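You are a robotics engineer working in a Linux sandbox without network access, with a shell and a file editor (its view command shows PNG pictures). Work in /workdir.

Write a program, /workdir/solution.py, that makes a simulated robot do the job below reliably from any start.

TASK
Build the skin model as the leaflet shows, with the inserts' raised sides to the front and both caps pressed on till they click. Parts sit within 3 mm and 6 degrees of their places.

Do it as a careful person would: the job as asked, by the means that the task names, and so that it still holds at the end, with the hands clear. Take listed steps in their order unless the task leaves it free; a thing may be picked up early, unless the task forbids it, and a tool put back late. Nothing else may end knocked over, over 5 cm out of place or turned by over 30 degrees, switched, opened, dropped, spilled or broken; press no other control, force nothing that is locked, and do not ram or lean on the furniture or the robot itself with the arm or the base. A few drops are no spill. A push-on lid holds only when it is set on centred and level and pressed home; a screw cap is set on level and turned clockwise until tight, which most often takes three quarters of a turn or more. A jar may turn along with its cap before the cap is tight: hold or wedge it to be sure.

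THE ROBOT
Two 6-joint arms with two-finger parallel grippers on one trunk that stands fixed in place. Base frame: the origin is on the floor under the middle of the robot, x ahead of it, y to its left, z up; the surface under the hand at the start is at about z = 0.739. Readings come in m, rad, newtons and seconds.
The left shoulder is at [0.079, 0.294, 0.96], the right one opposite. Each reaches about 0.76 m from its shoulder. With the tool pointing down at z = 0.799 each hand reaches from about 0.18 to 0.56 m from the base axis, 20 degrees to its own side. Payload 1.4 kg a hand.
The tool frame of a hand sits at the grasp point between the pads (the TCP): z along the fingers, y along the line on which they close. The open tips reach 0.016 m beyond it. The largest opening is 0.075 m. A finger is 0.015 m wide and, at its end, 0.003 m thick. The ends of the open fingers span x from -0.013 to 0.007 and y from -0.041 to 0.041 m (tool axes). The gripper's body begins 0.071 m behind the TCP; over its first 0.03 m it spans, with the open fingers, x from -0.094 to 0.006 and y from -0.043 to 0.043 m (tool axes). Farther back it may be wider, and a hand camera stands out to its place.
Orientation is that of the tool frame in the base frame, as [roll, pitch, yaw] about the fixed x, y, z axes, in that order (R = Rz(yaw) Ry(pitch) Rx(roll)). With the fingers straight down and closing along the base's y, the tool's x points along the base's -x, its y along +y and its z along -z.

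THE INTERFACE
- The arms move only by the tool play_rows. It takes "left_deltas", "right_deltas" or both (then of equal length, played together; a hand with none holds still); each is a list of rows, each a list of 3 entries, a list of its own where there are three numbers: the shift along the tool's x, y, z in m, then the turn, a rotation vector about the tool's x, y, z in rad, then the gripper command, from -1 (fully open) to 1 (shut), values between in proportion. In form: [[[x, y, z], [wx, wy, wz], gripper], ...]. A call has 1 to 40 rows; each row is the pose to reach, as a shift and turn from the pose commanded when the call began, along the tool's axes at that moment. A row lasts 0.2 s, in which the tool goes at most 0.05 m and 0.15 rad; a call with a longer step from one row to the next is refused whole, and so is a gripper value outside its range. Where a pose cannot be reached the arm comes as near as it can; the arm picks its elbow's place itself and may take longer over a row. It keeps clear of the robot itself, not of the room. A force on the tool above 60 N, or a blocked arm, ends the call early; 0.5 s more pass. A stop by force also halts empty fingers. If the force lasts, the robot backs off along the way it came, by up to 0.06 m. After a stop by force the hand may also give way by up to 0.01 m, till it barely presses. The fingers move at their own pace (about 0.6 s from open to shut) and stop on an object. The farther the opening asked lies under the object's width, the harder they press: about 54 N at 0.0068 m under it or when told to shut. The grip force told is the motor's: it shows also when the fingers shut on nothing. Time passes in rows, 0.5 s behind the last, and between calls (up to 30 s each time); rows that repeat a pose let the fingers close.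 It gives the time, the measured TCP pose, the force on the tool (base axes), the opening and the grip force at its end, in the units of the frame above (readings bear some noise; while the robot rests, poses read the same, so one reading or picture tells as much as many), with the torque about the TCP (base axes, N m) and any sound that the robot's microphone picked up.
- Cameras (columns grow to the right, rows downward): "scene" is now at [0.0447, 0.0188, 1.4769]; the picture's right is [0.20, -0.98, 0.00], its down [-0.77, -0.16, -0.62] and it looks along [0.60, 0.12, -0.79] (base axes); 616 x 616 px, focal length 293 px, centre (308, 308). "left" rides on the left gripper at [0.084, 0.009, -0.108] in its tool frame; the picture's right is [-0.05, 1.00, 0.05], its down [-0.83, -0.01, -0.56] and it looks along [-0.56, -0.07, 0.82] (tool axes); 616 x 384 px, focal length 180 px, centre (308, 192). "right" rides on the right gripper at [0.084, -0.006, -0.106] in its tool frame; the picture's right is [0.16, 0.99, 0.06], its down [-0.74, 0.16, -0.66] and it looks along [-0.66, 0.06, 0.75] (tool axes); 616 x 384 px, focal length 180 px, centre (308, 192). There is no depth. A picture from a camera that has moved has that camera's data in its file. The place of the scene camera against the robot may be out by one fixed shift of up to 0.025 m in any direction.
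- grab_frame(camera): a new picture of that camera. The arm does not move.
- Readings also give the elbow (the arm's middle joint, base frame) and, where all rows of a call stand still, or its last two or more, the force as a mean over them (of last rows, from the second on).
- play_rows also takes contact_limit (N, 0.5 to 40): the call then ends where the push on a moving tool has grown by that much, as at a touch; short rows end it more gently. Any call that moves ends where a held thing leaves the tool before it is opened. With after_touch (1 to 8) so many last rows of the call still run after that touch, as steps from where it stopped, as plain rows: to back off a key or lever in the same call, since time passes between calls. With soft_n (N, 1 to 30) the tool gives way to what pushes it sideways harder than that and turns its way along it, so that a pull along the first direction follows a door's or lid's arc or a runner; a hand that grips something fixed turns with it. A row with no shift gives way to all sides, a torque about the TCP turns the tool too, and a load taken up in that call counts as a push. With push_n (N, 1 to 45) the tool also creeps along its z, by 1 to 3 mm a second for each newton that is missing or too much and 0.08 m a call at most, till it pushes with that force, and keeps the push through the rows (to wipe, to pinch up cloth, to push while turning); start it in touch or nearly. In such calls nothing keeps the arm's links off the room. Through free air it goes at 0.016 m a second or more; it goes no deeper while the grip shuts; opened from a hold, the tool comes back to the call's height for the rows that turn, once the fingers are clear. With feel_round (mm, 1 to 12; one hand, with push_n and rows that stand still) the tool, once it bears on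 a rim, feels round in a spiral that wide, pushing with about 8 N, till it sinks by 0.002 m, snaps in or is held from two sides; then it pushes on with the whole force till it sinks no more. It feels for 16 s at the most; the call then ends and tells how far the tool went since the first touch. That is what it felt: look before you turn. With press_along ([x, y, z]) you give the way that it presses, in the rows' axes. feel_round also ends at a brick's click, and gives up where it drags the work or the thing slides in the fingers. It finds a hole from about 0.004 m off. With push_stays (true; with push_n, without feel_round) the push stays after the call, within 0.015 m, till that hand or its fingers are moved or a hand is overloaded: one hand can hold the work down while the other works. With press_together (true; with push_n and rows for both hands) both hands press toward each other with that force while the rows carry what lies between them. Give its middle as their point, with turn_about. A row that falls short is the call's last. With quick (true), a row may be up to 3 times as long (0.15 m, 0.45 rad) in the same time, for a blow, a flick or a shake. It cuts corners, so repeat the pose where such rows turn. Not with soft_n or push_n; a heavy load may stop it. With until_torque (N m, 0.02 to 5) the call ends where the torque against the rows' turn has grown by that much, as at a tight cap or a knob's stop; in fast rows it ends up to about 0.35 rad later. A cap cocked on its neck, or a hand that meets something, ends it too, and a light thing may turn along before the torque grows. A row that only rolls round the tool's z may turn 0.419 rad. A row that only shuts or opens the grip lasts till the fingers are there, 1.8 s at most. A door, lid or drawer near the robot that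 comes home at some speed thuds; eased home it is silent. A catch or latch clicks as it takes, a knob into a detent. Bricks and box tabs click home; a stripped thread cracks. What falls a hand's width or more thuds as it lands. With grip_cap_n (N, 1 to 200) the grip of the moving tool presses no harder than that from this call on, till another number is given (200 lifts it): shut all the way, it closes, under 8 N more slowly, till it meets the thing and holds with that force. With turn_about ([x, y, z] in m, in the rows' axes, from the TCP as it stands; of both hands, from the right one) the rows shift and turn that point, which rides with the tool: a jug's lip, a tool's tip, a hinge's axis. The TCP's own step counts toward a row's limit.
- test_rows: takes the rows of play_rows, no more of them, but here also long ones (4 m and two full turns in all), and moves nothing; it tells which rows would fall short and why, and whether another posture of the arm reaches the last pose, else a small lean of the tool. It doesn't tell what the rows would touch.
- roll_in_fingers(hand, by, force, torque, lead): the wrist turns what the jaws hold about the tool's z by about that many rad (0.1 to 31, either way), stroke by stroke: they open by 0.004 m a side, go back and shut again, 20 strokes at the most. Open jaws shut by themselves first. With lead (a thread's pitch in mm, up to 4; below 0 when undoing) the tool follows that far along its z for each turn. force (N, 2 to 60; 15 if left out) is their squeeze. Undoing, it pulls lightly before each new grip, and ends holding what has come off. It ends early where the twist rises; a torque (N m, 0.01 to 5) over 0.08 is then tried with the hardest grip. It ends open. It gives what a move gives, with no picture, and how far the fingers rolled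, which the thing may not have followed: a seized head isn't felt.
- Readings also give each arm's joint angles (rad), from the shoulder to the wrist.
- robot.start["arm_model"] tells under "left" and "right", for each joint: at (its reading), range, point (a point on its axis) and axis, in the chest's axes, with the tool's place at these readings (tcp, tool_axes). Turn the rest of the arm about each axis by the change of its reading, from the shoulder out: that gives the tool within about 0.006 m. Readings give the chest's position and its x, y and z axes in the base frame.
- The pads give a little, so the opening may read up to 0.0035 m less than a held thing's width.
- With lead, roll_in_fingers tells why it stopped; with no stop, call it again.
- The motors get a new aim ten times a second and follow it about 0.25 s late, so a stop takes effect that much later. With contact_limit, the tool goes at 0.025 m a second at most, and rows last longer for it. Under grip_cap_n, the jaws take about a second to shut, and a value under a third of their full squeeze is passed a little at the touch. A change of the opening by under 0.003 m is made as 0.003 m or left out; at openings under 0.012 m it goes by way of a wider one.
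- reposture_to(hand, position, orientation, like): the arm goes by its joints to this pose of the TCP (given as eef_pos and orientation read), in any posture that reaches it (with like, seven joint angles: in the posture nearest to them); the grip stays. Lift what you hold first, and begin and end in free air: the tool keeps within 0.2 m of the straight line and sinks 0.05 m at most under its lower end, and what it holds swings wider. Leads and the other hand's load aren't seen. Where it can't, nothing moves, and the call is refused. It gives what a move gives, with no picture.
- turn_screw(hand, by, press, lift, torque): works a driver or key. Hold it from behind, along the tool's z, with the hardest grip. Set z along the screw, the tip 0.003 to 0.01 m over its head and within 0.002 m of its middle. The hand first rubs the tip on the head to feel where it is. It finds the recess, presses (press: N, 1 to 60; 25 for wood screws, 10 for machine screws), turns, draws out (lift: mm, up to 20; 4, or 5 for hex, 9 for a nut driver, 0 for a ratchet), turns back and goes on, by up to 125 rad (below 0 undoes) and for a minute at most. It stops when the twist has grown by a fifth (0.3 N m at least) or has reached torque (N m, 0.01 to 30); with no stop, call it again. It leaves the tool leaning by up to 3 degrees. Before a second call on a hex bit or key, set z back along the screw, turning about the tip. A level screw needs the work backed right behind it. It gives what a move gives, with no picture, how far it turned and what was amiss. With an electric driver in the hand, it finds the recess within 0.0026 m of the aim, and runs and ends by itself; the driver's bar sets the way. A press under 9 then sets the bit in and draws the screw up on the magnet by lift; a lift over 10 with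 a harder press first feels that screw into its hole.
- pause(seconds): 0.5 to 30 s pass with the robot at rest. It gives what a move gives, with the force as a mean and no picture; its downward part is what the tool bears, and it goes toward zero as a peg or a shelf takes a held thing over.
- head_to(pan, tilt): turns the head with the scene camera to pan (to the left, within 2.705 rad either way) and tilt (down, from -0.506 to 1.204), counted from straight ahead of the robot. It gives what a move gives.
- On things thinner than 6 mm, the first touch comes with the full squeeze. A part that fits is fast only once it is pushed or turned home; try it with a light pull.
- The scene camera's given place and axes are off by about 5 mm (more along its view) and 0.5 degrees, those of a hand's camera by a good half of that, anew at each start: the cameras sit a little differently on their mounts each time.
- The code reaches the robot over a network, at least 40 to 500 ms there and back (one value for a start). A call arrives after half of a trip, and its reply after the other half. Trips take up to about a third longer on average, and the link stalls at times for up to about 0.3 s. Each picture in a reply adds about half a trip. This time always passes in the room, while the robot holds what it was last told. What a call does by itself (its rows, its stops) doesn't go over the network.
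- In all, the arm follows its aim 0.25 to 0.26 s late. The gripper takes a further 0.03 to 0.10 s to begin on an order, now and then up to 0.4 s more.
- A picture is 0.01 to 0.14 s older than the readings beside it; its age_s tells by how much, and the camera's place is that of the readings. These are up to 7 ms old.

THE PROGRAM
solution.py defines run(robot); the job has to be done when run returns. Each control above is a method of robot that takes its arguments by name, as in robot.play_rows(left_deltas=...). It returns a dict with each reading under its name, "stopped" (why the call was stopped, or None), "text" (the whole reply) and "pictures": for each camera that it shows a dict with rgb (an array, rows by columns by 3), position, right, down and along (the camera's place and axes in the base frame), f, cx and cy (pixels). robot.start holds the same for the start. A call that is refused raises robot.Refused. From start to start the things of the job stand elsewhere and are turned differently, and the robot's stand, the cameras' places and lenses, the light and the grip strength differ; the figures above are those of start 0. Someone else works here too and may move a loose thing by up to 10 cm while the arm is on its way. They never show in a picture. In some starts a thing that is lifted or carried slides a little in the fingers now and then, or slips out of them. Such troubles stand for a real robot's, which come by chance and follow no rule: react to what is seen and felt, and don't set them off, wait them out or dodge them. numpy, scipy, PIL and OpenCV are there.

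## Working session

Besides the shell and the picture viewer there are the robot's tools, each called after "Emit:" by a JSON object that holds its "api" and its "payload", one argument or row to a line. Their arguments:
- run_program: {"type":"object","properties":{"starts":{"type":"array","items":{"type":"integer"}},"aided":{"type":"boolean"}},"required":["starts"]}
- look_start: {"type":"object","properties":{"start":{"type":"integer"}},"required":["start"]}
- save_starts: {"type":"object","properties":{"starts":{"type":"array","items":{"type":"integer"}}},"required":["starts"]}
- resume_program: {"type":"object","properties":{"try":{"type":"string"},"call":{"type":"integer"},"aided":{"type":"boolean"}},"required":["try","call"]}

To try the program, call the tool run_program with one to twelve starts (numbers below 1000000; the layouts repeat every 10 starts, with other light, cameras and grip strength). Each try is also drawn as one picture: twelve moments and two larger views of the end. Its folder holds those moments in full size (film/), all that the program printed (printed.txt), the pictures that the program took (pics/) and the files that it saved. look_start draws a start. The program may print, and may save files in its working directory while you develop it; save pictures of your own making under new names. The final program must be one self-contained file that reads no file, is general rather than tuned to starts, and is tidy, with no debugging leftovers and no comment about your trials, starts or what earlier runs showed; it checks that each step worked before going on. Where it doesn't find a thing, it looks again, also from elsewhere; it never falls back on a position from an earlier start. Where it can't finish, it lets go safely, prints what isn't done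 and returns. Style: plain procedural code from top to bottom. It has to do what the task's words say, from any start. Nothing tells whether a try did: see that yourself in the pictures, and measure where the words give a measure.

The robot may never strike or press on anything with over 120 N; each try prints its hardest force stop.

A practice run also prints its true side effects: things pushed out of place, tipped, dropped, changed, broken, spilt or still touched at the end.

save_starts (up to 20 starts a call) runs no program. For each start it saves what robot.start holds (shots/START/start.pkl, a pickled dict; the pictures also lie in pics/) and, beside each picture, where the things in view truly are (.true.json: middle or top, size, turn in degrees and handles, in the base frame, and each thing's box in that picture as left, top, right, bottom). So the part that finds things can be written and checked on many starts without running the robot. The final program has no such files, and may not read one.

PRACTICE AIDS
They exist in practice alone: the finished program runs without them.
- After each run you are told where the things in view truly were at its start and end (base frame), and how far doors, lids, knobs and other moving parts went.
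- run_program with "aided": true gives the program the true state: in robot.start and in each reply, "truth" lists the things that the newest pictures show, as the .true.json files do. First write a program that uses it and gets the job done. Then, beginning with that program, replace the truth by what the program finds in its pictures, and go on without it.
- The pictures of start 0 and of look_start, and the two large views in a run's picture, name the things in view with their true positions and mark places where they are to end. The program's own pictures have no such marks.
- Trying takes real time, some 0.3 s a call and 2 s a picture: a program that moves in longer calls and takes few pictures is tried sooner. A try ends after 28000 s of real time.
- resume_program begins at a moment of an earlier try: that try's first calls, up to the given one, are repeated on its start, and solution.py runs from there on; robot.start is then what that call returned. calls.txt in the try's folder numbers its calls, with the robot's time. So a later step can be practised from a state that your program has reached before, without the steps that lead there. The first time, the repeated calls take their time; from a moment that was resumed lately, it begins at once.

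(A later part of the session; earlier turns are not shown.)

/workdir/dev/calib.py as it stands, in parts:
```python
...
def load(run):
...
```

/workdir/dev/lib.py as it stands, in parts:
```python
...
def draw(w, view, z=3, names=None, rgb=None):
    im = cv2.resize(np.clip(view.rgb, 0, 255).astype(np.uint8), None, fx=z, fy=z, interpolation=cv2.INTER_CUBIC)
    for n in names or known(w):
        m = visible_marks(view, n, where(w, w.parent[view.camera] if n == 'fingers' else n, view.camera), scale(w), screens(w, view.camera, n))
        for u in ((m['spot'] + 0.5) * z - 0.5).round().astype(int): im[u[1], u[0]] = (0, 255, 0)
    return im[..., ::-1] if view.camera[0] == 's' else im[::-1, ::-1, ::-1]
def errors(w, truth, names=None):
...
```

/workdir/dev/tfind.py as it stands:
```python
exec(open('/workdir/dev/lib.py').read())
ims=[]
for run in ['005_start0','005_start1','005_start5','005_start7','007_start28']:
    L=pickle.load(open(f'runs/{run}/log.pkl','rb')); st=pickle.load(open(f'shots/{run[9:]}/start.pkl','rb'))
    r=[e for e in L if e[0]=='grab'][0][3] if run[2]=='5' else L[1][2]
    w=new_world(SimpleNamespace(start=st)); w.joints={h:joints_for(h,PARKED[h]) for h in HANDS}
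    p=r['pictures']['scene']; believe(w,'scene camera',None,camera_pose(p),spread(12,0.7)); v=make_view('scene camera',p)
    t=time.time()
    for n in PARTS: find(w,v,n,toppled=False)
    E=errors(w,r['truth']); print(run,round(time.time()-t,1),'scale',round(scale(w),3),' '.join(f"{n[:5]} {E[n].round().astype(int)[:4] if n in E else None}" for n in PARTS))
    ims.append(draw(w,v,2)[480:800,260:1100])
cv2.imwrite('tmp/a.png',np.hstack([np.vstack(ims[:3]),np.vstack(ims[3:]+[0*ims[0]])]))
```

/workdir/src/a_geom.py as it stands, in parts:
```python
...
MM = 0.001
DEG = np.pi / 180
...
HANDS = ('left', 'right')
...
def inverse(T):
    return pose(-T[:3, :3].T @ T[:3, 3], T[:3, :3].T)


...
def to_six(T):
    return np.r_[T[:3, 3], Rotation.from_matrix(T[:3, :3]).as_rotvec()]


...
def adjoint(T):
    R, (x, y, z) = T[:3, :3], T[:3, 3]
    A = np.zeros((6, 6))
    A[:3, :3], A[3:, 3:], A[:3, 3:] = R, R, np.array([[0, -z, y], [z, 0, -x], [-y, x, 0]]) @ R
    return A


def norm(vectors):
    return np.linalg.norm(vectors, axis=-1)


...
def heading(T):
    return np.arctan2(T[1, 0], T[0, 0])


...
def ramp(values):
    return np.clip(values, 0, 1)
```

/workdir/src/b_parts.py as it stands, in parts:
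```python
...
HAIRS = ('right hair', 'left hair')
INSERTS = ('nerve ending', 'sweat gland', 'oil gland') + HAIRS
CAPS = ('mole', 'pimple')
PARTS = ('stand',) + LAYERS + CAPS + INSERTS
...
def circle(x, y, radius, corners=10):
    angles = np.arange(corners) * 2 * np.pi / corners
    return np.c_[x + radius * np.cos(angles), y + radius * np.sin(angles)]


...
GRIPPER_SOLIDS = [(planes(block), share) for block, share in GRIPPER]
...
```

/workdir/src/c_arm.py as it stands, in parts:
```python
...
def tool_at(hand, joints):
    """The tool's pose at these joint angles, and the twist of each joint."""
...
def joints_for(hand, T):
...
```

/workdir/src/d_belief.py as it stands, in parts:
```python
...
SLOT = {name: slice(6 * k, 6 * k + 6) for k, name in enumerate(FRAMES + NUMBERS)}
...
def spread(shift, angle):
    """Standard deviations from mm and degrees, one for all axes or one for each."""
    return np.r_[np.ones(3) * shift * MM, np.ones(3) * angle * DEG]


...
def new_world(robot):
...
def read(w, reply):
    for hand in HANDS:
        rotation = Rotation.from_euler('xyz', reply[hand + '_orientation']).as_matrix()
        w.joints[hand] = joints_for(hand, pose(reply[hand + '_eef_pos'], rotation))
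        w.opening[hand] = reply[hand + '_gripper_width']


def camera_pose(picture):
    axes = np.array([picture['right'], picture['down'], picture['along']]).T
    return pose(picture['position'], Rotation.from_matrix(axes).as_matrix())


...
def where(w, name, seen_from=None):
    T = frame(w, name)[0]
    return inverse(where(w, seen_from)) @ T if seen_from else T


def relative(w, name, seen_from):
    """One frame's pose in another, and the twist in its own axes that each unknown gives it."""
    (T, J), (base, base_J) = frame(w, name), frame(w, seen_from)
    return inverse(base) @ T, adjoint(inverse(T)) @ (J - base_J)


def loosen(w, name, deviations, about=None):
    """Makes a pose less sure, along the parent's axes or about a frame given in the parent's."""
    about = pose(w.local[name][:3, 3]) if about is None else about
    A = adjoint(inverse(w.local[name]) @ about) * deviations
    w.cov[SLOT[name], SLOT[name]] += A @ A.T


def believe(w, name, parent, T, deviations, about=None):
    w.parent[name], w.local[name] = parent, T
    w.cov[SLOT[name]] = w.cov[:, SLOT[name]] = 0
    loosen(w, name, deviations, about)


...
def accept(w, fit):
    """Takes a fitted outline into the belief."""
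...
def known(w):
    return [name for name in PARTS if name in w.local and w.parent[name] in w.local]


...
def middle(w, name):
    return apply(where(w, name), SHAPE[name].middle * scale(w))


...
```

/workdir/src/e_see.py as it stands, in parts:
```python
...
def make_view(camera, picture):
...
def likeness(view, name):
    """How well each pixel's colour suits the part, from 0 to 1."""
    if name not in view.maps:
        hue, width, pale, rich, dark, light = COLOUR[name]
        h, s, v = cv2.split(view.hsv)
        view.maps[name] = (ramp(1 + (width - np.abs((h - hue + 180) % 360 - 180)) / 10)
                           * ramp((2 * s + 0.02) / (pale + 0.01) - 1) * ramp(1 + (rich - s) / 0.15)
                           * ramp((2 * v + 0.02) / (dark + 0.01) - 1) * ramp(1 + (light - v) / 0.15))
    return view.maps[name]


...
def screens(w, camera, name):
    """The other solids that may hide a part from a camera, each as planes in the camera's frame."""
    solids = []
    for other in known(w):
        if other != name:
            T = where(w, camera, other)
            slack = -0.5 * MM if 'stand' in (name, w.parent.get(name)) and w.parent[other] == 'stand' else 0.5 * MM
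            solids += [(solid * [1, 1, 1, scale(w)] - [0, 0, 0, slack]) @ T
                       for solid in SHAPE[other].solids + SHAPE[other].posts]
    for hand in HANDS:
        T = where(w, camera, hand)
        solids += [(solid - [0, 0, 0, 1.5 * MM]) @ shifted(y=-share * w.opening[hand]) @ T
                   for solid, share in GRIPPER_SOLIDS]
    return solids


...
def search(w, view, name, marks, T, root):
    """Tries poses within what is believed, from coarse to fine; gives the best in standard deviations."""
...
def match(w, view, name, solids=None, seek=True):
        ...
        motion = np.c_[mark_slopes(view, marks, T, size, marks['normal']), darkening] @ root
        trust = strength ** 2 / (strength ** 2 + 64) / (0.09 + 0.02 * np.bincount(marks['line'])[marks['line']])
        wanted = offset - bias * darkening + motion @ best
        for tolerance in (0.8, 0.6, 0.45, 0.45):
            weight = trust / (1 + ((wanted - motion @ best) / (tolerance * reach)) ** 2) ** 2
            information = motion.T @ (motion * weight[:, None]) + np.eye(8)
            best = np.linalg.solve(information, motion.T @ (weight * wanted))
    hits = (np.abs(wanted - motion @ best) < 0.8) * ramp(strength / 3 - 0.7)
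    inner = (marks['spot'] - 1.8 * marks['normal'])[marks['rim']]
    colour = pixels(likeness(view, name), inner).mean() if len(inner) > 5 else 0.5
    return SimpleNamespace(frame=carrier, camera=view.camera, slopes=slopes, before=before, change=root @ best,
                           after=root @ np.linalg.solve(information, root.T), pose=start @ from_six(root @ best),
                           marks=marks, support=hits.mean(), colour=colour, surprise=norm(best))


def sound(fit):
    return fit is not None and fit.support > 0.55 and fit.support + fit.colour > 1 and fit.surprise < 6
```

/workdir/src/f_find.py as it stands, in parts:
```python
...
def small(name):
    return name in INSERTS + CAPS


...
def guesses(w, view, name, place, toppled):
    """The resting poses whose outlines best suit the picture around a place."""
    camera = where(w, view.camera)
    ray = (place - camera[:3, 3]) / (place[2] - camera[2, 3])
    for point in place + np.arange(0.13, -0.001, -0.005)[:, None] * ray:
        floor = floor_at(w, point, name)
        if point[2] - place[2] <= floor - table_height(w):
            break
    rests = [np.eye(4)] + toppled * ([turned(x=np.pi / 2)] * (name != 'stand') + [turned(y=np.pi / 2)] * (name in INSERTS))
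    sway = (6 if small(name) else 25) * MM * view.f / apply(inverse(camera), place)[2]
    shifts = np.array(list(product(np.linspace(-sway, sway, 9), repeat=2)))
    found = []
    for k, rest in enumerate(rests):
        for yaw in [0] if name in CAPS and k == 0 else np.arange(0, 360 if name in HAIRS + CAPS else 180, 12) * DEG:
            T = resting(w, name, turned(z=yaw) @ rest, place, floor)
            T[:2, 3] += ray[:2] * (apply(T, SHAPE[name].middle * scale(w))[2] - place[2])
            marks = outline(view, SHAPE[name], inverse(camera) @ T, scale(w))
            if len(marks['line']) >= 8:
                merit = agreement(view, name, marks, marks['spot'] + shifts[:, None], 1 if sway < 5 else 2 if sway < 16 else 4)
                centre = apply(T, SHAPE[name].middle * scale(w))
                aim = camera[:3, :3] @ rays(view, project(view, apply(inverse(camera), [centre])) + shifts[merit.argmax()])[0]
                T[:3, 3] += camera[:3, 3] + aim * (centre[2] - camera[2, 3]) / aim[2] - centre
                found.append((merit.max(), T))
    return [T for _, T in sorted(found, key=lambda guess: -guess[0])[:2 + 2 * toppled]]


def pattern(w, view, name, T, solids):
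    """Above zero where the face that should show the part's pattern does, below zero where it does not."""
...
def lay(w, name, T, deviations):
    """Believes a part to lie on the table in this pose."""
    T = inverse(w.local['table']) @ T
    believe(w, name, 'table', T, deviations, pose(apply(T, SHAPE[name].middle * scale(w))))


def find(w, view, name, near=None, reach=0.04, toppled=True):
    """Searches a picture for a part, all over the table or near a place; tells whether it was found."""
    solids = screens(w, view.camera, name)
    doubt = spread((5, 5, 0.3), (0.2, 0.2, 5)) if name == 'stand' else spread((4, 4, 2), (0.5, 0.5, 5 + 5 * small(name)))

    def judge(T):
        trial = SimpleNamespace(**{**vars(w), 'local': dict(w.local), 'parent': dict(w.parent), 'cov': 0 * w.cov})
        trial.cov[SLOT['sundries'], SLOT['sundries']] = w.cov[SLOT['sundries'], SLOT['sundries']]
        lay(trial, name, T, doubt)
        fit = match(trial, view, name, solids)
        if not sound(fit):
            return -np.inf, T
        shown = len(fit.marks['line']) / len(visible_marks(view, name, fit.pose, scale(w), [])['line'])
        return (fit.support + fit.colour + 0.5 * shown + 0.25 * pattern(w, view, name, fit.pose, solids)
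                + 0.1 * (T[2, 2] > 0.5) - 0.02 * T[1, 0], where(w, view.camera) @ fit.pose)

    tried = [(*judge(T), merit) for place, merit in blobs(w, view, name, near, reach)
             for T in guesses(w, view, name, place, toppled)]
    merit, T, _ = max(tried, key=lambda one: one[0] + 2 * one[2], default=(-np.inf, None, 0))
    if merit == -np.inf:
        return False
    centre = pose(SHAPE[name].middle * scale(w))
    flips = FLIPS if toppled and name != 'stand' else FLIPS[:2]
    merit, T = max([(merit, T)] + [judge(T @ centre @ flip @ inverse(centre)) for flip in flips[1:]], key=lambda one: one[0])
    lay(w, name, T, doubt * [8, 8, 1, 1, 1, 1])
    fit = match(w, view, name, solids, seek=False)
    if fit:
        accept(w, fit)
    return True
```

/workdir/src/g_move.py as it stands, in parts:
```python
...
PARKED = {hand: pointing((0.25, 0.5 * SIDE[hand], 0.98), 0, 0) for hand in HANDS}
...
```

```bash
cd /workdir && cat >> src/f_find.py <<'EOF'


def track(w, view, names):
    """Fits the parts that are near enough, the largest in the picture first.

    Tells for each one that is in sight whether it is where it was believed to be.
    """
    distance = {name: norm(middle(w, name) - where(w, view.camera)[:3, 3]) for name in names}
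    seen = {}
    for name in sorted(names, key=lambda name: distance[name] + small(name) - (w.parent[name] == w.parent[view.camera])):
        if distance[name] < (0.3 if small(name) else 0.45) or view.camera == 'scene camera':
            fit = match(w, view, name)
            if fit:
                seen[name] = sound(fit)
                if seen[name]:
                    accept(w, fit)
    return seen
EOF
cat > dev/ttrack.py <<'EOF'
exec(open('/workdir/dev/lib.py').read())
m0=match; Q=[]
def match(w,v,n,*a,**k):
    f=m0(w,v,n,*a,**k)
    if f and not a: Q.append((n,len(f.marks['line']),f.support,f.colour,f.surprise,sound(f),tag))
    return f
for run in sys.argv[1:]:
    L=pickle.load(open(f'runs/005_start{run}/log.pkl','rb')); st=pickle.load(open(f'shots/{run}/start.pkl','rb'))
    G=[e for e in L if e[0]=='grab']; w=new_world(SimpleNamespace(start=st)); tag='start'; t=time.time()
    for h in HANDS: accept(w,match(w,make_view(h+' camera',st['pictures'][h]),'fingers'))
    for _,c,tag,r,rd in G:
        if tag=='pinshut': break
        tag=run+tag; read(w,rd); p=r['pictures'][c]; v=make_view(c+' camera',p)
        if c=='scene':
            believe(w,'scene camera',None,camera_pose(p),spread(12,0.7)); tr=r['truth']
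            for n in PARTS: find(w,v,n,toppled=False); loosen(w,n,spread((1,1,0),(0,0,1+8*small(n))))
        else: track(w,v,known(w))
    E=errors(w,tr); print(run,round(time.time()-t,1),'scale',w.numbers['sundries'][:4].round(3).tolist(),[t['size'][0]/.22 for t in tr if 'stand' in t['name']],w.numbers['left joints']/DEG,w.numbers['right joints']/DEG,' '.join(f"{n[:5]} {E[n].round(1)[:4] if n in E else None}" for n in PARTS))
for n in PARTS:
    a=np.array([q[1:6] for q in Q if q[0]==n],float); print(n,len(a),a[:,4].mean().round(2),np.percentile(a[:,1:4],[10,50,90],axis=0).T.ravel(),[q[6] for q in Q if q[0]==n and not q[5]])
EOF
OMP_NUM_THREADS=1 python dev/ttrack.py 0 1 5 7
```

```text
0 3.1 scale [0.962, 0.262, 0.176, 0.153] [0.9681818181818181] [0. 0. 0. 0. 0. 0.] [0. 0. 0. 0. 0. 0.] stand [  5.4 -12.6  -0.2  -0.1] muscl [  7.6 -12.1  -0.2  -0.3] fat [  7.1 -13.7   1.2  -0.1] dermi [  9.5 -12.1  -3.   -0.4] epide [  2.  -11.9  -0.6  -0.9] mole [  5.2 -12.1  -2.3   0. ] pimpl [  3. -12.  -2.   0.] nerve [  3.2 -10.5  -0.9  -5.5] sweat [  2.3 -11.4  -0.4  -8.4] oil g [  2.3 -10.4  -0.5  -2.7] right [  2.1 -11.8  -0.5  -2.3] left  [  3.7 -12.5  -0.3  -6.3]
1 2.9 scale [0.949, 0.228, 0.155, 0.116] [0.9454545454545454] [0. 0. 0. 0. 0. 0.] [0. 0. 0. 0. 0. 0.] stand [-7.   9.7 -8.5  0.1] muscl [-6.  10.9 -8.  -0. ] fat [-4.7 11.4 -9.5 -0.2] dermi [ -3.8  11.5 -10.5   0.6] epide [-8.4  8.  -6.5 -0.3] mole [-6.3  7.3 -9.4  0. ] pimpl [-5.7  6.  -9.1  0. ] nerve [-7.2  7.1 -9.4 -4.5] sweat [-8.5  7.3 -8.9 -6.3] oil g [-7.9  7.2 -9.3 -2.4] right [-6.8  7.6 -9.2 -6.9] left  [-7.   6.3 -8.7  0.2]
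5 3.0 scale [0.983, 0.27, 0.1, 0.095] [0.9818181818181818] [0. 0. 0. 0. 0. 0.] [0. 0. 0. 0. 0. 0.] stand [10.8 10.6 -7.1 -0.5] muscl [10.6 12.1 -7.5 -0.4] fat [13.2 13.6 -9.3 -0.3] dermi [  5.1 -17.3  -6.7   0.6] epide [10.8 10.  -8.2 -0.3] mole [11.2 10.2 -8.9  0. ] pimpl [10.8  9.7 -8.8  0. ] nerve [10.2 10.7 -8.4 -6.6] sweat [ 8.9 10.3 -8.3 -3.2] oil g [ 9.4 10.1 -8.4 -2.4] right [10.8 10.2 -8.6 -3.7] left  [ 9.5 10.1 -8.5 -1. ]
7 3.0 scale [0.958, 0.108, 0.303, 0.239] [0.9681818181818181] [0. 0. 0. 0. 0. 0.] [0. 0. 0. 0. 0. 0.] stand [-2.2  8.6  3.3 -0.3] muscl [0.2 5.4 2.7 0.1] fat [-0.8  6.   2.4  0. ] dermi [-0.5  7.3  0.1  0.1] epide [-4.1 12.   4.4 -0.1] mole [-2.4 11.3  3.2  0. ] pimpl [-2.  12.   3.4  0. ] nerve [-2.3 12.8  3.1 -5.4] sweat [-2.2 12.3  3.5 -5. ] oil g [-2.  12.9  3.  -2.2] right [-3.1 12.6  3.1  2.7] left  [-2.5 11.   3.3 -5.8]Traceback (most recent call last):
  File "/workdir/dev/ttrack.py", line 20, in <module>
    a=np.array([q[1:6] for q in Q if q[0]==n],float); print(n,len(a),a[:,4].mean().round(2),np.percentile(a[:,1:4],[10,50,90],axis=0).T.ravel(),[q[6] for q in Q if q[0]==n and not q[5]])
                                                                     ~^^^^^
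IndexError: too many indices for array: array is 1-dimensional, but 2 were indexed
```

```bash
cd /workdir && python - <<'EOF'
s=open('/workdir/src/e_see.py').read()
s=s.replace("""                   for solid, share in GRIPPER_SOLIDS]
    return solids
""","""                   for solid, share in GRIPPER_SOLIDS]
    return [solid for solid in solids if solid[:, 3].max() > 0]
""")
open('/workdir/src/e_see.py','w').write(s)
EOF
OMP_NUM_THREADS=1 python dev/ttrack.py 0 1 5 7
```

```text
0 5.1 scale [0.967, 0.267, 0.414, 0.192] [0.9681818181818181] [-0.26  0.46  0.36  0.63  0.44  3.86] [-0.56  0.67 -0.47  2.03  1.47 -2.06] stand [-4.7  1.4  0.4  0.2] muscl [-4.8  1.9 -1.3 -0.1] fat [-4.2  1.3 -0.9 -0.1] dermi [-4.9  1.1 -1.  -0.6] epide [-6.  -0.7 -0.6 -0.2] mole [-4.5  0.7 -0.1  0. ] pimpl [-5.4 -0.1 -0.2  0. ] nerve [-5.7  0.4  1.   1. ] sweat [-5.5  0.1  0.8  0.1] oil g [-5.4 -0.1  0.6 -0.8] right [-5.7 -0.8  0.5 -2.6] left  [-4.6  0.2  1.1 -0.2]
1 4.5 scale [0.95, 0.242, 0.286, 0.151] [0.9454545454545454] [ 0.61  0.71  0.11  1.07  1.   -1.4 ] [ 1.1  -0.22  0.79 -1.4  -1.28 -2.39] stand [-2.2  6.7 -2.4  1. ] muscl [-6.4  7.3 -2.3  0.4] fat [-5.6  7.9 -3.8  0.2] dermi [-5.5  8.6 -4.3  0.9] epide [ 1.6  5.6 -1.7  1. ] mole [ 1.4  5.  -1.4  0. ] pimpl [ 2.3  3.8 -0.7  0. ] nerve [ 1.9  3.3 -1.5  1.7] sweat [ 0.4  3.1 -1.6  0.5] oil g [ 2.5  3.3 -1.6  0.7] right [ 0.9  5.3 -2.1  0.5] left  [ 2.8  3.8 -1.6 -1.3]
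5 4.7 scale [0.981, 0.279, 0.127, 0.122] [0.9818181818181818] [ 0.64  0.53 -0.15 -1.42 -3.5   3.18] [-0.05  1.28 -0.71 -0.31 -1.92 -0.21] stand [ 5.  -5.5 -2.8 -0.9] muscl [ 6.1 -5.5 -3.5 -0.7] fat [ 6.7 -5.3 -3.8 -0.7] dermi [  0.9 -35.3  -4.2  -0.5] epide [ 4.7 -7.2 -5.5 -0.6] mole [ 4.7 -5.8 -4.2  0. ] pimpl [ 4. -7. -4.  0.] nerve [ 4.1 -5.8 -3.6  0.5] sweat [ 4.  -5.7 -3.8  0. ] oil g [ 3.5 -6.7 -3.4 -1.4] right [ 5.2 -5.7 -4.7 -1.2] left  [ 3.5 -7.  -4.5 -0.9]
7 4.8 scale [0.968, 0.1, 0.569, 0.298] [0.9681818181818181] [-0.29 -0.01  0.6   0.04  1.03  1.86] [-1.39  0.9  -0.55  2.45  2.95 -0.6 ] stand [-5.7  2.8  2.2 -0.5] muscl [-2.8  2.5  2.5 -0.1] fat [-3.1  2.7  2.3 -0.2] dermi [-3.   1.9  2.  -0.6] epide [-7.7  1.   0.5 -0.4] mole [-7.   1.7  1.8  0. ] pimpl [-6.9  1.6  1.2  0. ] nerve [-8.   1.6  1.8  1.1] sweat [-6.8  1.9  1.7 -0.3] oil g [-7.9  1.7  1.4 -2.5] right [-7.3  1.1  0.7 -1.3] left  [-6.3  1.6  2.1 -0.5]
stand 75 0.67 [0.36 0.93 0.98 0.53 0.94 1.   1.19 3.09 6.91] ['0derml', '0stand', '0standd', '0epi', '0epir', '0pin', '0pin', '1standd', '1capsf', '1epi', '5standd', '5standend', '5rhigh', '5ins', '5insf', '5caps', '5epi', '5epir', '5rstand', '5pin', '5pin', '7derml', '7stand', '7standd', '7standend']
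muscle 26 0.88 [0.8  0.98 1.   0.65 0.91 0.99 1.12 2.62 6.69] ['0fat', '0stand', '7fat']
fat 42 0.76 [0.9  0.98 1.   0.71 0.95 1.   1.11 2.75 7.2 ] ['0fat', '0dermr', '0stand', '0standd', '1dermr', '5derml', '7fat', '7derm', '7dermr', '7stand']
dermis 46 0.76 [0.62 0.83 0.89 0.72 0.93 1.   1.79 3.05 7.93] ['0fat', '0derml', '0stand', '1derml', '1dermr', '5derml', '7fat', '7derm', '7derml', '7dermr', '7stand']
epidermis 40 0.7 [0.89 0.96 1.   0.59 0.75 0.92 1.43 3.37 9.46] ['0capsf', '0epi', '0epir', '1capsf', '1epi', '1epir', '5capsf', '5epi', '5epir', '7capsf', '7epi', '7epir']
mole 26 0.77 [1.   1.   1.   0.77 0.92 0.99 0.95 2.   9.68] ['0capsf', '1capsf', '5capsf', '5epi', '7capsf', '7epi']
pimple 26 0.73 [0.97 1.   1.   0.84 0.95 1.   0.76 1.62 9.74] ['0capsf', '1capsf', '1epir', '5capsf', '5epi', '7capsf', '7epi']
nerve ending 17 1.0 [0.85 0.92 0.99 0.67 0.79 0.88 1.06 1.85 3.46] []
sweat gland 21 1.0 [0.79 0.86 0.92 0.68 0.78 0.95 0.92 1.78 4.1 ] []
oil gland 16 1.0 [0.88 0.93 0.96 0.85 0.93 0.96 0.99 1.75 3.88] []
right hair 27 0.7 [0.62 0.85 0.94 0.64 0.8  0.96 0.71 2.31 7.68] ['0capsf', '1capsf', '1epi', '5capsf', '5epi', '7insr', '7capsf', '7epi']
left hair 25 0.72 [0.6  0.9  0.95 0.47 0.85 0.96 0.93 2.13 7.91] ['0capsf', '0epi', '1capsf', '5capsf', '5epi', '7capsf', '7epi']
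```

```bash
cd /workdir && cat > dev/armerr2.py <<'EOF'
exec(open('/workdir/dev/lib.py').read())
for run in sys.argv[1:]:
  views,T,sc=pickle.load(open(f'runs/005_start{run}/fit2.pkl','rb'))
  for h in HANDS:
    A=[];B=[];tags=[]
    for v in views:
        if v['cam']!=h or v['tag'] in('leaf','pin'): continue
        e=to_six(inverse(v['tool'])@v['T']@inverse(v['mount'])); q=joints_for(h,v['tool']); Tt,J=tool_at(h,q)
        A.append(np.c_[adjoint(inverse(Tt))@J*0.05,np.eye(6)*([.003]*3+[.005]*3)]);B.append(e);tags.append((v['tag'],q))
    A=np.array(A);B=np.array(B); s=np.array([.001]*3+[.005]*3); w=np.ones(len(A))
    for it in range(8):
        M=(A/s[:,None]*w[:,None,None]).reshape(-1,12); x=np.linalg.solve(M.T@M+np.eye(12),M.T@(B/s*w[:,None]).ravel()); r=B-A@x; w=1/(1+(norm(r/s)/4)**2)
    print(run,h,x[:6]*.05/DEG)
    for (t,q),rr in zip(tags,r): print('   ',t.ljust(10),(rr/([MM]*3+[DEG]*3)).round(1),q)
EOF
python dev/armerr2.py 7; python dev/armerr2.py 0 | tail -11
```

```text
7 left [-0.62  0.37 -0.19  0.42  0.98  1.15]
    high       [ 1.  -0.1 -0.7  0.4 -0.5  0.1] [ 0.23  0.65 -0.25  1.16 -0.    0.23]
    muscle     [ 0.5 -0.7 -0.6 -0.  -0.2 -0.1] [ 0.22  0.78 -0.17  0.87 -0.02  0.22]
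    muscleend  [-1.4  0.1  0.8 -0.  -0.   0.2] [ 0.32  0.66  0.07  0.91 -0.16  1.94]
    fatend     [ 1.7  0.  -0.5 -0.1 -0.1 -0. ] [ 0.28  0.95 -0.53  1.21 -0.24  1.86]
    fat        [ 0.5 -0.2  0.2  0.1 -0.  -0.2] [ 0.19  0.88 -0.4   0.85 -0.05  0.19]
    derm       [ 0.1  0.9  0.  -0.1  0.1 -0.2] [ 0.16  1.06 -0.73  0.81 -0.06  0.15]
    derml      [-0.9 -1.4  0.6 -0.1  0.1  0. ] [ 0.18  1.13 -0.88  0.94 -0.24  0.57]
    dermr      [-0.5  0.4  0.8  0.2  0.2 -0.1] [ 0.15  1.09 -0.77  0.83  0.12 -0.26]
    stand      [ 0.3  1.5  0.1 -0.6 -0.3 -0. ] [-0.41  0.58 -0.28  1.01 -0.01  0.06]
    standd     [-0.3  0.3  0.5  0.1  0.4  0.2] [-0.2   0.48 -0.06  0.88 -0.44  0.99]
    standend   [-0.8  0.7 -0.3 -0.2  0.5  0.2] [-0.12  0.7  -0.4   1.32 -0.52  1.67]
    home       [-0.6 -1.5 -1.6  0.5  0.4  0.1] [ 0.19 -0.08  0.5   0.97 -0.04  0.19]
7 right [-1.17  1.53 -1.56  2.26  2.2  -0.89]
    rhigh      [-0.7  2.1 -0.2  0.3 -0.5  0.3] [ 0.25  0.57 -0.2   1.19  0.01  0.24]
    ins        [-0.3 -1.  -1.2 -0.1 -0.   0.2] [ 0.25  0.57  0.17  0.64 -0.04  0.25]
    insf       [ 1.6 -1.7  1.2 -0.   0.2  0.1] [ 0.32  0.32  0.77 -0.18 -0.2   0.25]
    insr       [ 1.5 -1.2 -0.1  0.2 -0.  -0.1] [ 0.22  0.42  0.47  0.37  0.32 -0.78]
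    caps       [-0.5 -1.  -0.1 -0.   0.2  0. ] [ 0.34  0.64 -0.1   0.61 -0.14  0.3 ]
    capsf      [-0.1  1.1  0.1 -0.2  0.1 -0.1] [ 0.29  0.64  0.06  0.36 -0.14  0.25]
    epi        [-0.9  2.4 -0.8 -0.1  0.1 -0.1] [ 0.24  0.96 -0.71  0.97 -0.09  0.23]
    epir       [ 0.1  0.3  0.4 -0.1  0.1 -0. ] [ 0.2   0.7  -0.18  0.61  0.27 -0.51]
    rstand     [-9.8 -5.9 12.3 -1.5  2.6 -1.3] [ 0.86  0.8  -0.6   0.89 -0.26  0.48]
    rhome      [-4.5 -0.7  4.3  2.5 -2.  -0.3] [-0.2  -0.08  0.5   0.99  0.03 -0.2 ]
0 right [-0.41  0.86 -0.98  1.54  1.13 -1.82]
    rhigh      [-1.9 -2.6 -2.2 -0.5 -0.2 -0.3] [ 0.21  0.74 -0.51  1.33  0.01  0.2 ]
    ins        [-0.6 -0.6 -0.7  0.  -0.1  0.1] [ 0.21  0.73 -0.06  0.74 -0.03  0.21]
    insf       [ 0.8 -0.6  1.   0.   0.   0.1] [ 0.27  0.42  0.6  -0.12 -0.17  0.22]
    insr       [ 0.9  0.1 -0.6  0.1 -0.2 -0. ] [ 0.18  0.53  0.26  0.48  0.33 -0.82]
    caps       [-0.9 -0.4 -0.4  0.1  0.1  0. ] [ 0.3   0.81 -0.41  0.75 -0.12  0.27]
    capsf      [ 0.4  2.   0.4 -0.   0.2 -0.2] [ 0.26  0.81 -0.21  0.49 -0.12  0.23]
    epi        [-0.3  2.2 -0.2 -0.2 -0.1 -0.2] [ 0.23  1.01 -0.79  0.83 -0.12  0.21]
    epir       [ 0.   0.5  0.5 -0.2  0.  -0. ] [ 0.18  0.92 -0.58  0.79  0.29 -0.54]
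    rstand     [ 1.1 -3.1  0.5  0.4  0.8  0. ] [ 0.67  0.92 -0.81  0.93  0.11 -0.19]
    rhome      [-1.5 -3.2  3.8  1.3 -1.2  1.4] [-0.19 -0.07  0.47  1.    0.04 -0.19]
```

```bash
cd /workdir && cat > dev/t1.py <<'EOF'
exec(open('/workdir/dev/lib.py').read())
m0=match
def match(w,v,n,*a,**k):
    f=m0(w,v,n,*a,**k)
    if f and n==sys.argv[2]:
        T=where(w,v.camera)@f.pose; print(where(w,n)[:3,3]*1000,T[:3,3]*1000,round(heading(T)/DEG),len(f.marks['line']),np.array([f.support,f.colour,f.surprise,pattern(w,v,n,f.pose,[])]))
    return f
run=sys.argv[1]
L=pickle.load(open(f'runs/{run}/log.pkl','rb')); st=pickle.load(open(f'shots/{run[9:]}/start.pkl','rb'))
r=[e for e in L if e[0]=='grab'][0][3] if run[2]=='5' else L[1][2]
w=new_world(SimpleNamespace(start=st))
for h in HANDS: accept(w,match(w,make_view(h+' camera',st['pictures'][h]),'fingers'))
w.joints={h:joints_for(h,PARKED[h]) for h in HANDS}
p=r['pictures']['scene']; believe(w,'scene camera',None,camera_pose(p),spread(12,0.7)); v=make_view('scene camera',p)
for n in PARTS: find(w,v,n,toppled=False)
cv2.imwrite('tmp/a.png',np.vstack([draw(w,v,3)[720:1200,390:1650],cv2.resize(likeness(v,sys.argv[2])[...,None]*[255,255,255],None,fx=3,fy=3)[720:1200,390:1650]]))
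EOF
OMP_NUM_THREADS=1 python dev/t1.py 005_start5 dermis;OMP_NUM_THREADS=1 python dev/t1.py 007_start28 muscle
```

```text
[660.7  390.48 743.61] [663.9  377.94 743.25] 79 218 [0.53 0.9  3.58 0.37]
[660.7  390.48 743.61] [662.5  380.67 742.46] 82 204 [0.48 0.88 2.58 0.77]
[652.74 331.65 743.61] [651.57 332.49 743.81] 60 211 [0.4  0.64 0.98 0.53]
[653.38 325.47 743.61] [654.99 331.63 744.66] 80 212 [ 0.6   0.7   2.56 -0.37]
[ 571.29 -157.21  743.61] [ 577.16 -160.64  745.38] 80 224 [ 0.51  0.15  2.5  -0.52]
[ 579.71 -163.76  743.61] [ 580.93 -163.68  743.7 ] 103 229 [ 0.39  0.18  1.59 -0.52]
[654.99 331.63 744.66] [654.75 340.16 745.55] -99 251 [ 0.7   0.78  2.62 -0.62]
[654.75 340.16 745.55] [655.08 340.29 744.9 ] -99 253 [ 0.7   0.78  1.6  -0.61]
[650.54 302.9  739.43] [648.65 299.23 738.35] 86 111 [ 0.64  0.09  1.41 -0.43]
[642.49 300.93 739.43] [642.67 291.32 737.86] 96 111 [ 0.51  0.22  3.09 -1.  ]
[653.62 289.51 739.43] [654.83 294.25 740.48] 78 111 [0.53 0.26 1.89 0.  ]
[645.52 287.6  739.43] [640.93 290.57 738.06] 96 111 [ 0.6   0.25  2.38 -1.  ]
[495.39 327.92 739.43] [497.87 327.59 739.62] 87 123 [ 0.72  0.39  1.11 -0.63]
[495.39 327.92 739.43] [497.95 327.9  739.52] 88 124 [ 0.72  0.4   1.99 -0.63]
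[497.95 327.9  739.52] [498.19 326.75 739.35] -93 128 [ 0.72  0.39  0.45 -0.6 ]
[498.19 326.75 739.35] [497.35 325.59 740.4 ] -92 126 [ 0.71  0.39  0.57 -0.59][ WARN:0@2.386] global loadsave.cpp:1063 imwrite_ Unsupported depth image for selected encoder is fallbacked to CV_8U.
[ WARN:0@2.083] global loadsave.cpp:1063 imwrite_ Unsupported depth image for selected encoder is fallbacked to CV_8U.
```

View /workdir/tmp/a.png

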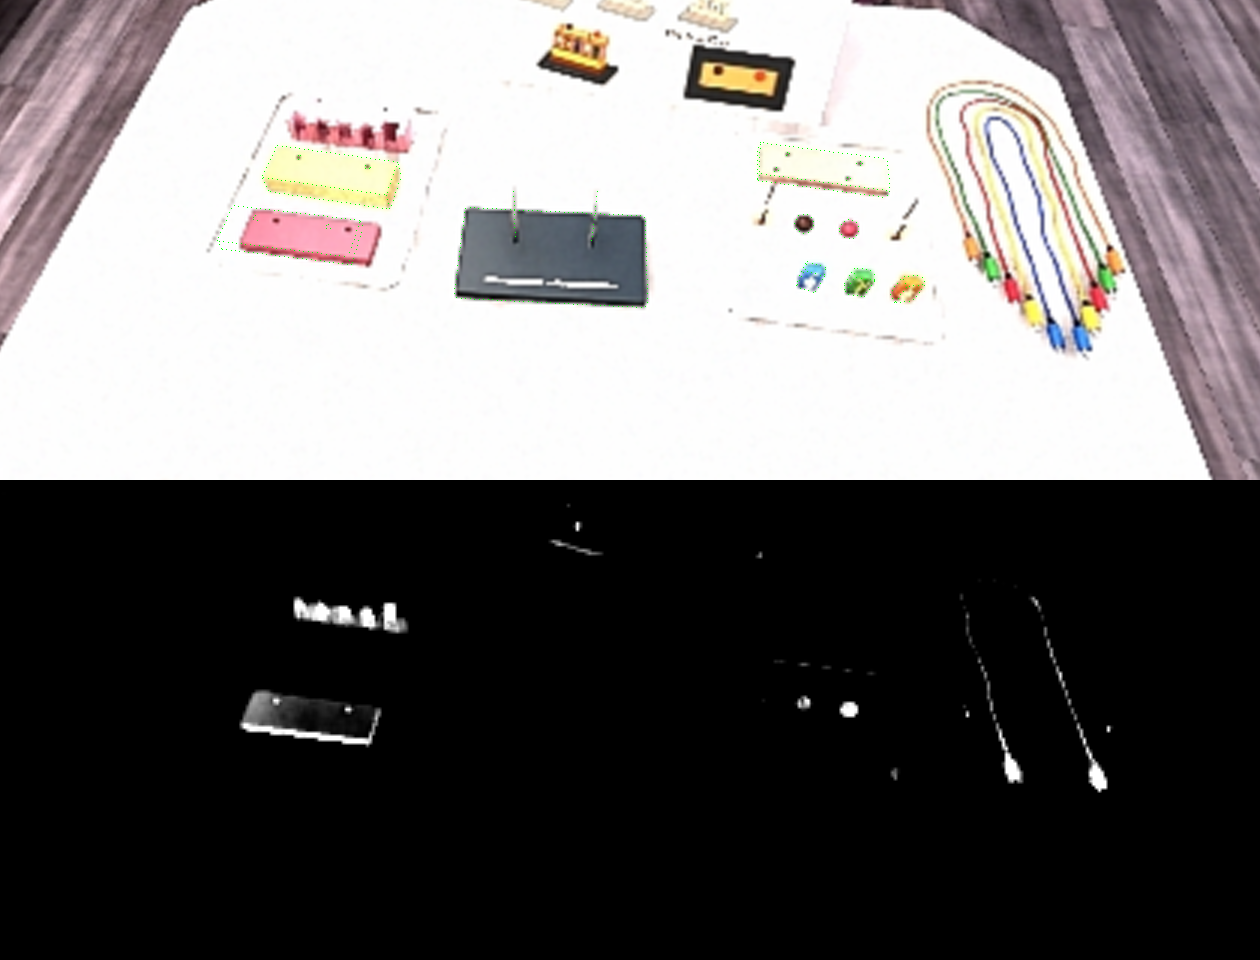

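```bash
cd /workdir && cat > dev/ed.py <<'EOF'
def sub(f, a, b, n=1):
    f = '/workdir/' + f; s = open(f).read()
    assert s.count(a) >= 1 and (n == 0 or s.count(a) == n), (s.count(a), a)
    open(f, 'w').write(s.replace(a, b))
def fn(f, name, text):
    """replace a top-level function"""
    import re
    f = '/workdir/' + f; s = open(f).read()
    m = re.search(r'^def ' + name + r'\(.*?(?=^\S|\Z)', s, re.S | re.M); assert m, name
    open(f, 'w').write((s[:m.start()] + (text.strip('\n') + '\n\n\n' if text.strip() else '') + s[m.end():]).rstrip('\n') + '\n')
EOF
cd dev && python - <<'EOF'
from ed import *
sub('src/e_see.py',"""        h, s, v = cv2.split(view.hsv)
""","""        h, s, v = cv2.split(view.hsv)
        glare = ramp((v - 0.96) / 0.03)
        width, pale = width * (1 + 0.6 * glare), pale * (1 - 0.45 * glare)
""")
sub('src/e_see.py',"""    inner = (marks['spot']""","""    shares = (marks['normal'] @ circle(0, 0, 1, 12)[:6].T) ** 6
    support = (hits.mean() + ((hits @ shares + 3 * hits.mean()) / (shares.sum(0) + 3)).min()) / 2
    inner = (marks['spot']""")
sub('src/e_see.py',"support=hits.mean()","support=support")
sub('src/f_find.py',"360 if name in HAIRS + CAPS else 180, 12)","180 if name in INSERTS[:3] else 360, 12)")
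sub('src/f_find.py',"""    doubt = spread((5, 5, 0.3), (0.2, 0.2, 5)) if name == 'stand' else spread((4, 4, 2), (0.5, 0.5, 5 + 5 * small(name)))
""","""    shift, spin = (4, 10) if small(name) else (12, 5)
    doubt = spread((shift, shift, 0.3 if name == 'stand' else 2), (0.3, 0.3, spin))
""")
sub('src/f_find.py',"        lay(trial, name, T, doubt)\n","""        lay(trial, name, T, doubt)
        twists = relative(trial, name, view.camera)[1] * (np.diag(trial.cov) == 0)
        trial.cov[SLOT[name], SLOT[name]] += np.diag(np.minimum(np.diag(twists @ w.cov @ twists.T), spread(5, 3) ** 2))
""")
EOF
cd .. && cat > dev/tshots.py <<'EOF'
exec(open('/workdir/dev/lib.py').read())
bad=0
for s in range(int(sys.argv[1]),40,2):
    st=pickle.load(open(f'shots/{s}/start.pkl','rb')); tr=json.load(open(f'shots/{s}/pics/000_scene.true.json'))['things']
    w=new_world(SimpleNamespace(start=st))
    p=st['pictures']['scene']; believe(w,'scene camera',None,camera_pose(p),spread(12,0.7)); v=make_view('scene camera',p)
    for n in PARTS: find(w,v,n,toppled=False)
    E=errors(w,tr); med=np.median([e[:2] for e in E.values()],0)
    o=[f"{n[:5]} {E[n].round().astype(int)[:4] if n in E else None}" for n in PARTS[4:] if n not in E or norm(E[n][:2]-med)>12 or abs(E[n][3])>25]
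    if o: print(s,*o)
EOF
export OMP_NUM_THREADS=1; python dev/tfind.py | cut -c1-140; python dev/tshots.py 0 > tmp/o0 & python dev/tshots.py 1 > tmp/o1; wait; cat tmp/o0 tmp/o1
```

```text
005_start0 2.2 scale 0.962 stand [  4 -11   0   0] muscl [  7 -10  -1   0] fat [  6 -11   1   0] dermi [  8 -10  -3  -1] epide [  0 -10  -1 
005_start1 2.1 scale 0.951 stand [-4 10 -9  0] muscl [-3 12 -9  0] fat [-3 12 -8 -1] dermi [  0  13 -11   1] epide [-6  8 -7  0] mole [ -2  
005_start5 2.2 scale 0.98 stand [ 8  9 -6  0] muscl [ 8 10 -8  0] fat [ 9 11 -7  0] dermi [11 12 -9  0] epide [ 8  9 -8  0] mole [ 10   9 -1
005_start7 2.1 scale 0.958 stand [-3 10  3  0] muscl [0 8 2 0] fat [-1  8  3  0] dermi [-1  9  0  0] epide [-5 14  4  0] mole [-3 13  3  0] 
007_start28 1.9 scale 0.93 stand [-17  -5  -3   0] muscl [-17  -5  -2   0] fat [-16  -4  -3   1] dermi None epide [-18  -2  -1  -1] mole [-1
2 nerve [-23  10   1 179]
12 left  [ -16   21   -1 -155]
14 nerve [ -2  18  -8 169] oil g [  -4   17   -7 -167]
18 nerve [  5  -3  -1 147]
22 epide None
26 left  [12 -8 -5 64]
28 right None left  None
34 nerve [-12   7  -7 162] left  [  -8    5   -7 -120]
38 epide [ -77 -187    4   93]
11 pimpl [ -72 -275   -7    0] nerve [  33 -294  -10 -104] oil g [  2 -12 -11 149] left  [ -52 -202   -9   72]
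19 left  [  1   8   5 154]
23 epide [-18  39   4   0] pimpl [-90 -40  -5   0] oil g None
29 epide None oil g [ -12    7    3 -168]
39 nerve [  6   0   5 170] left  [  4   3   5 -27]
```

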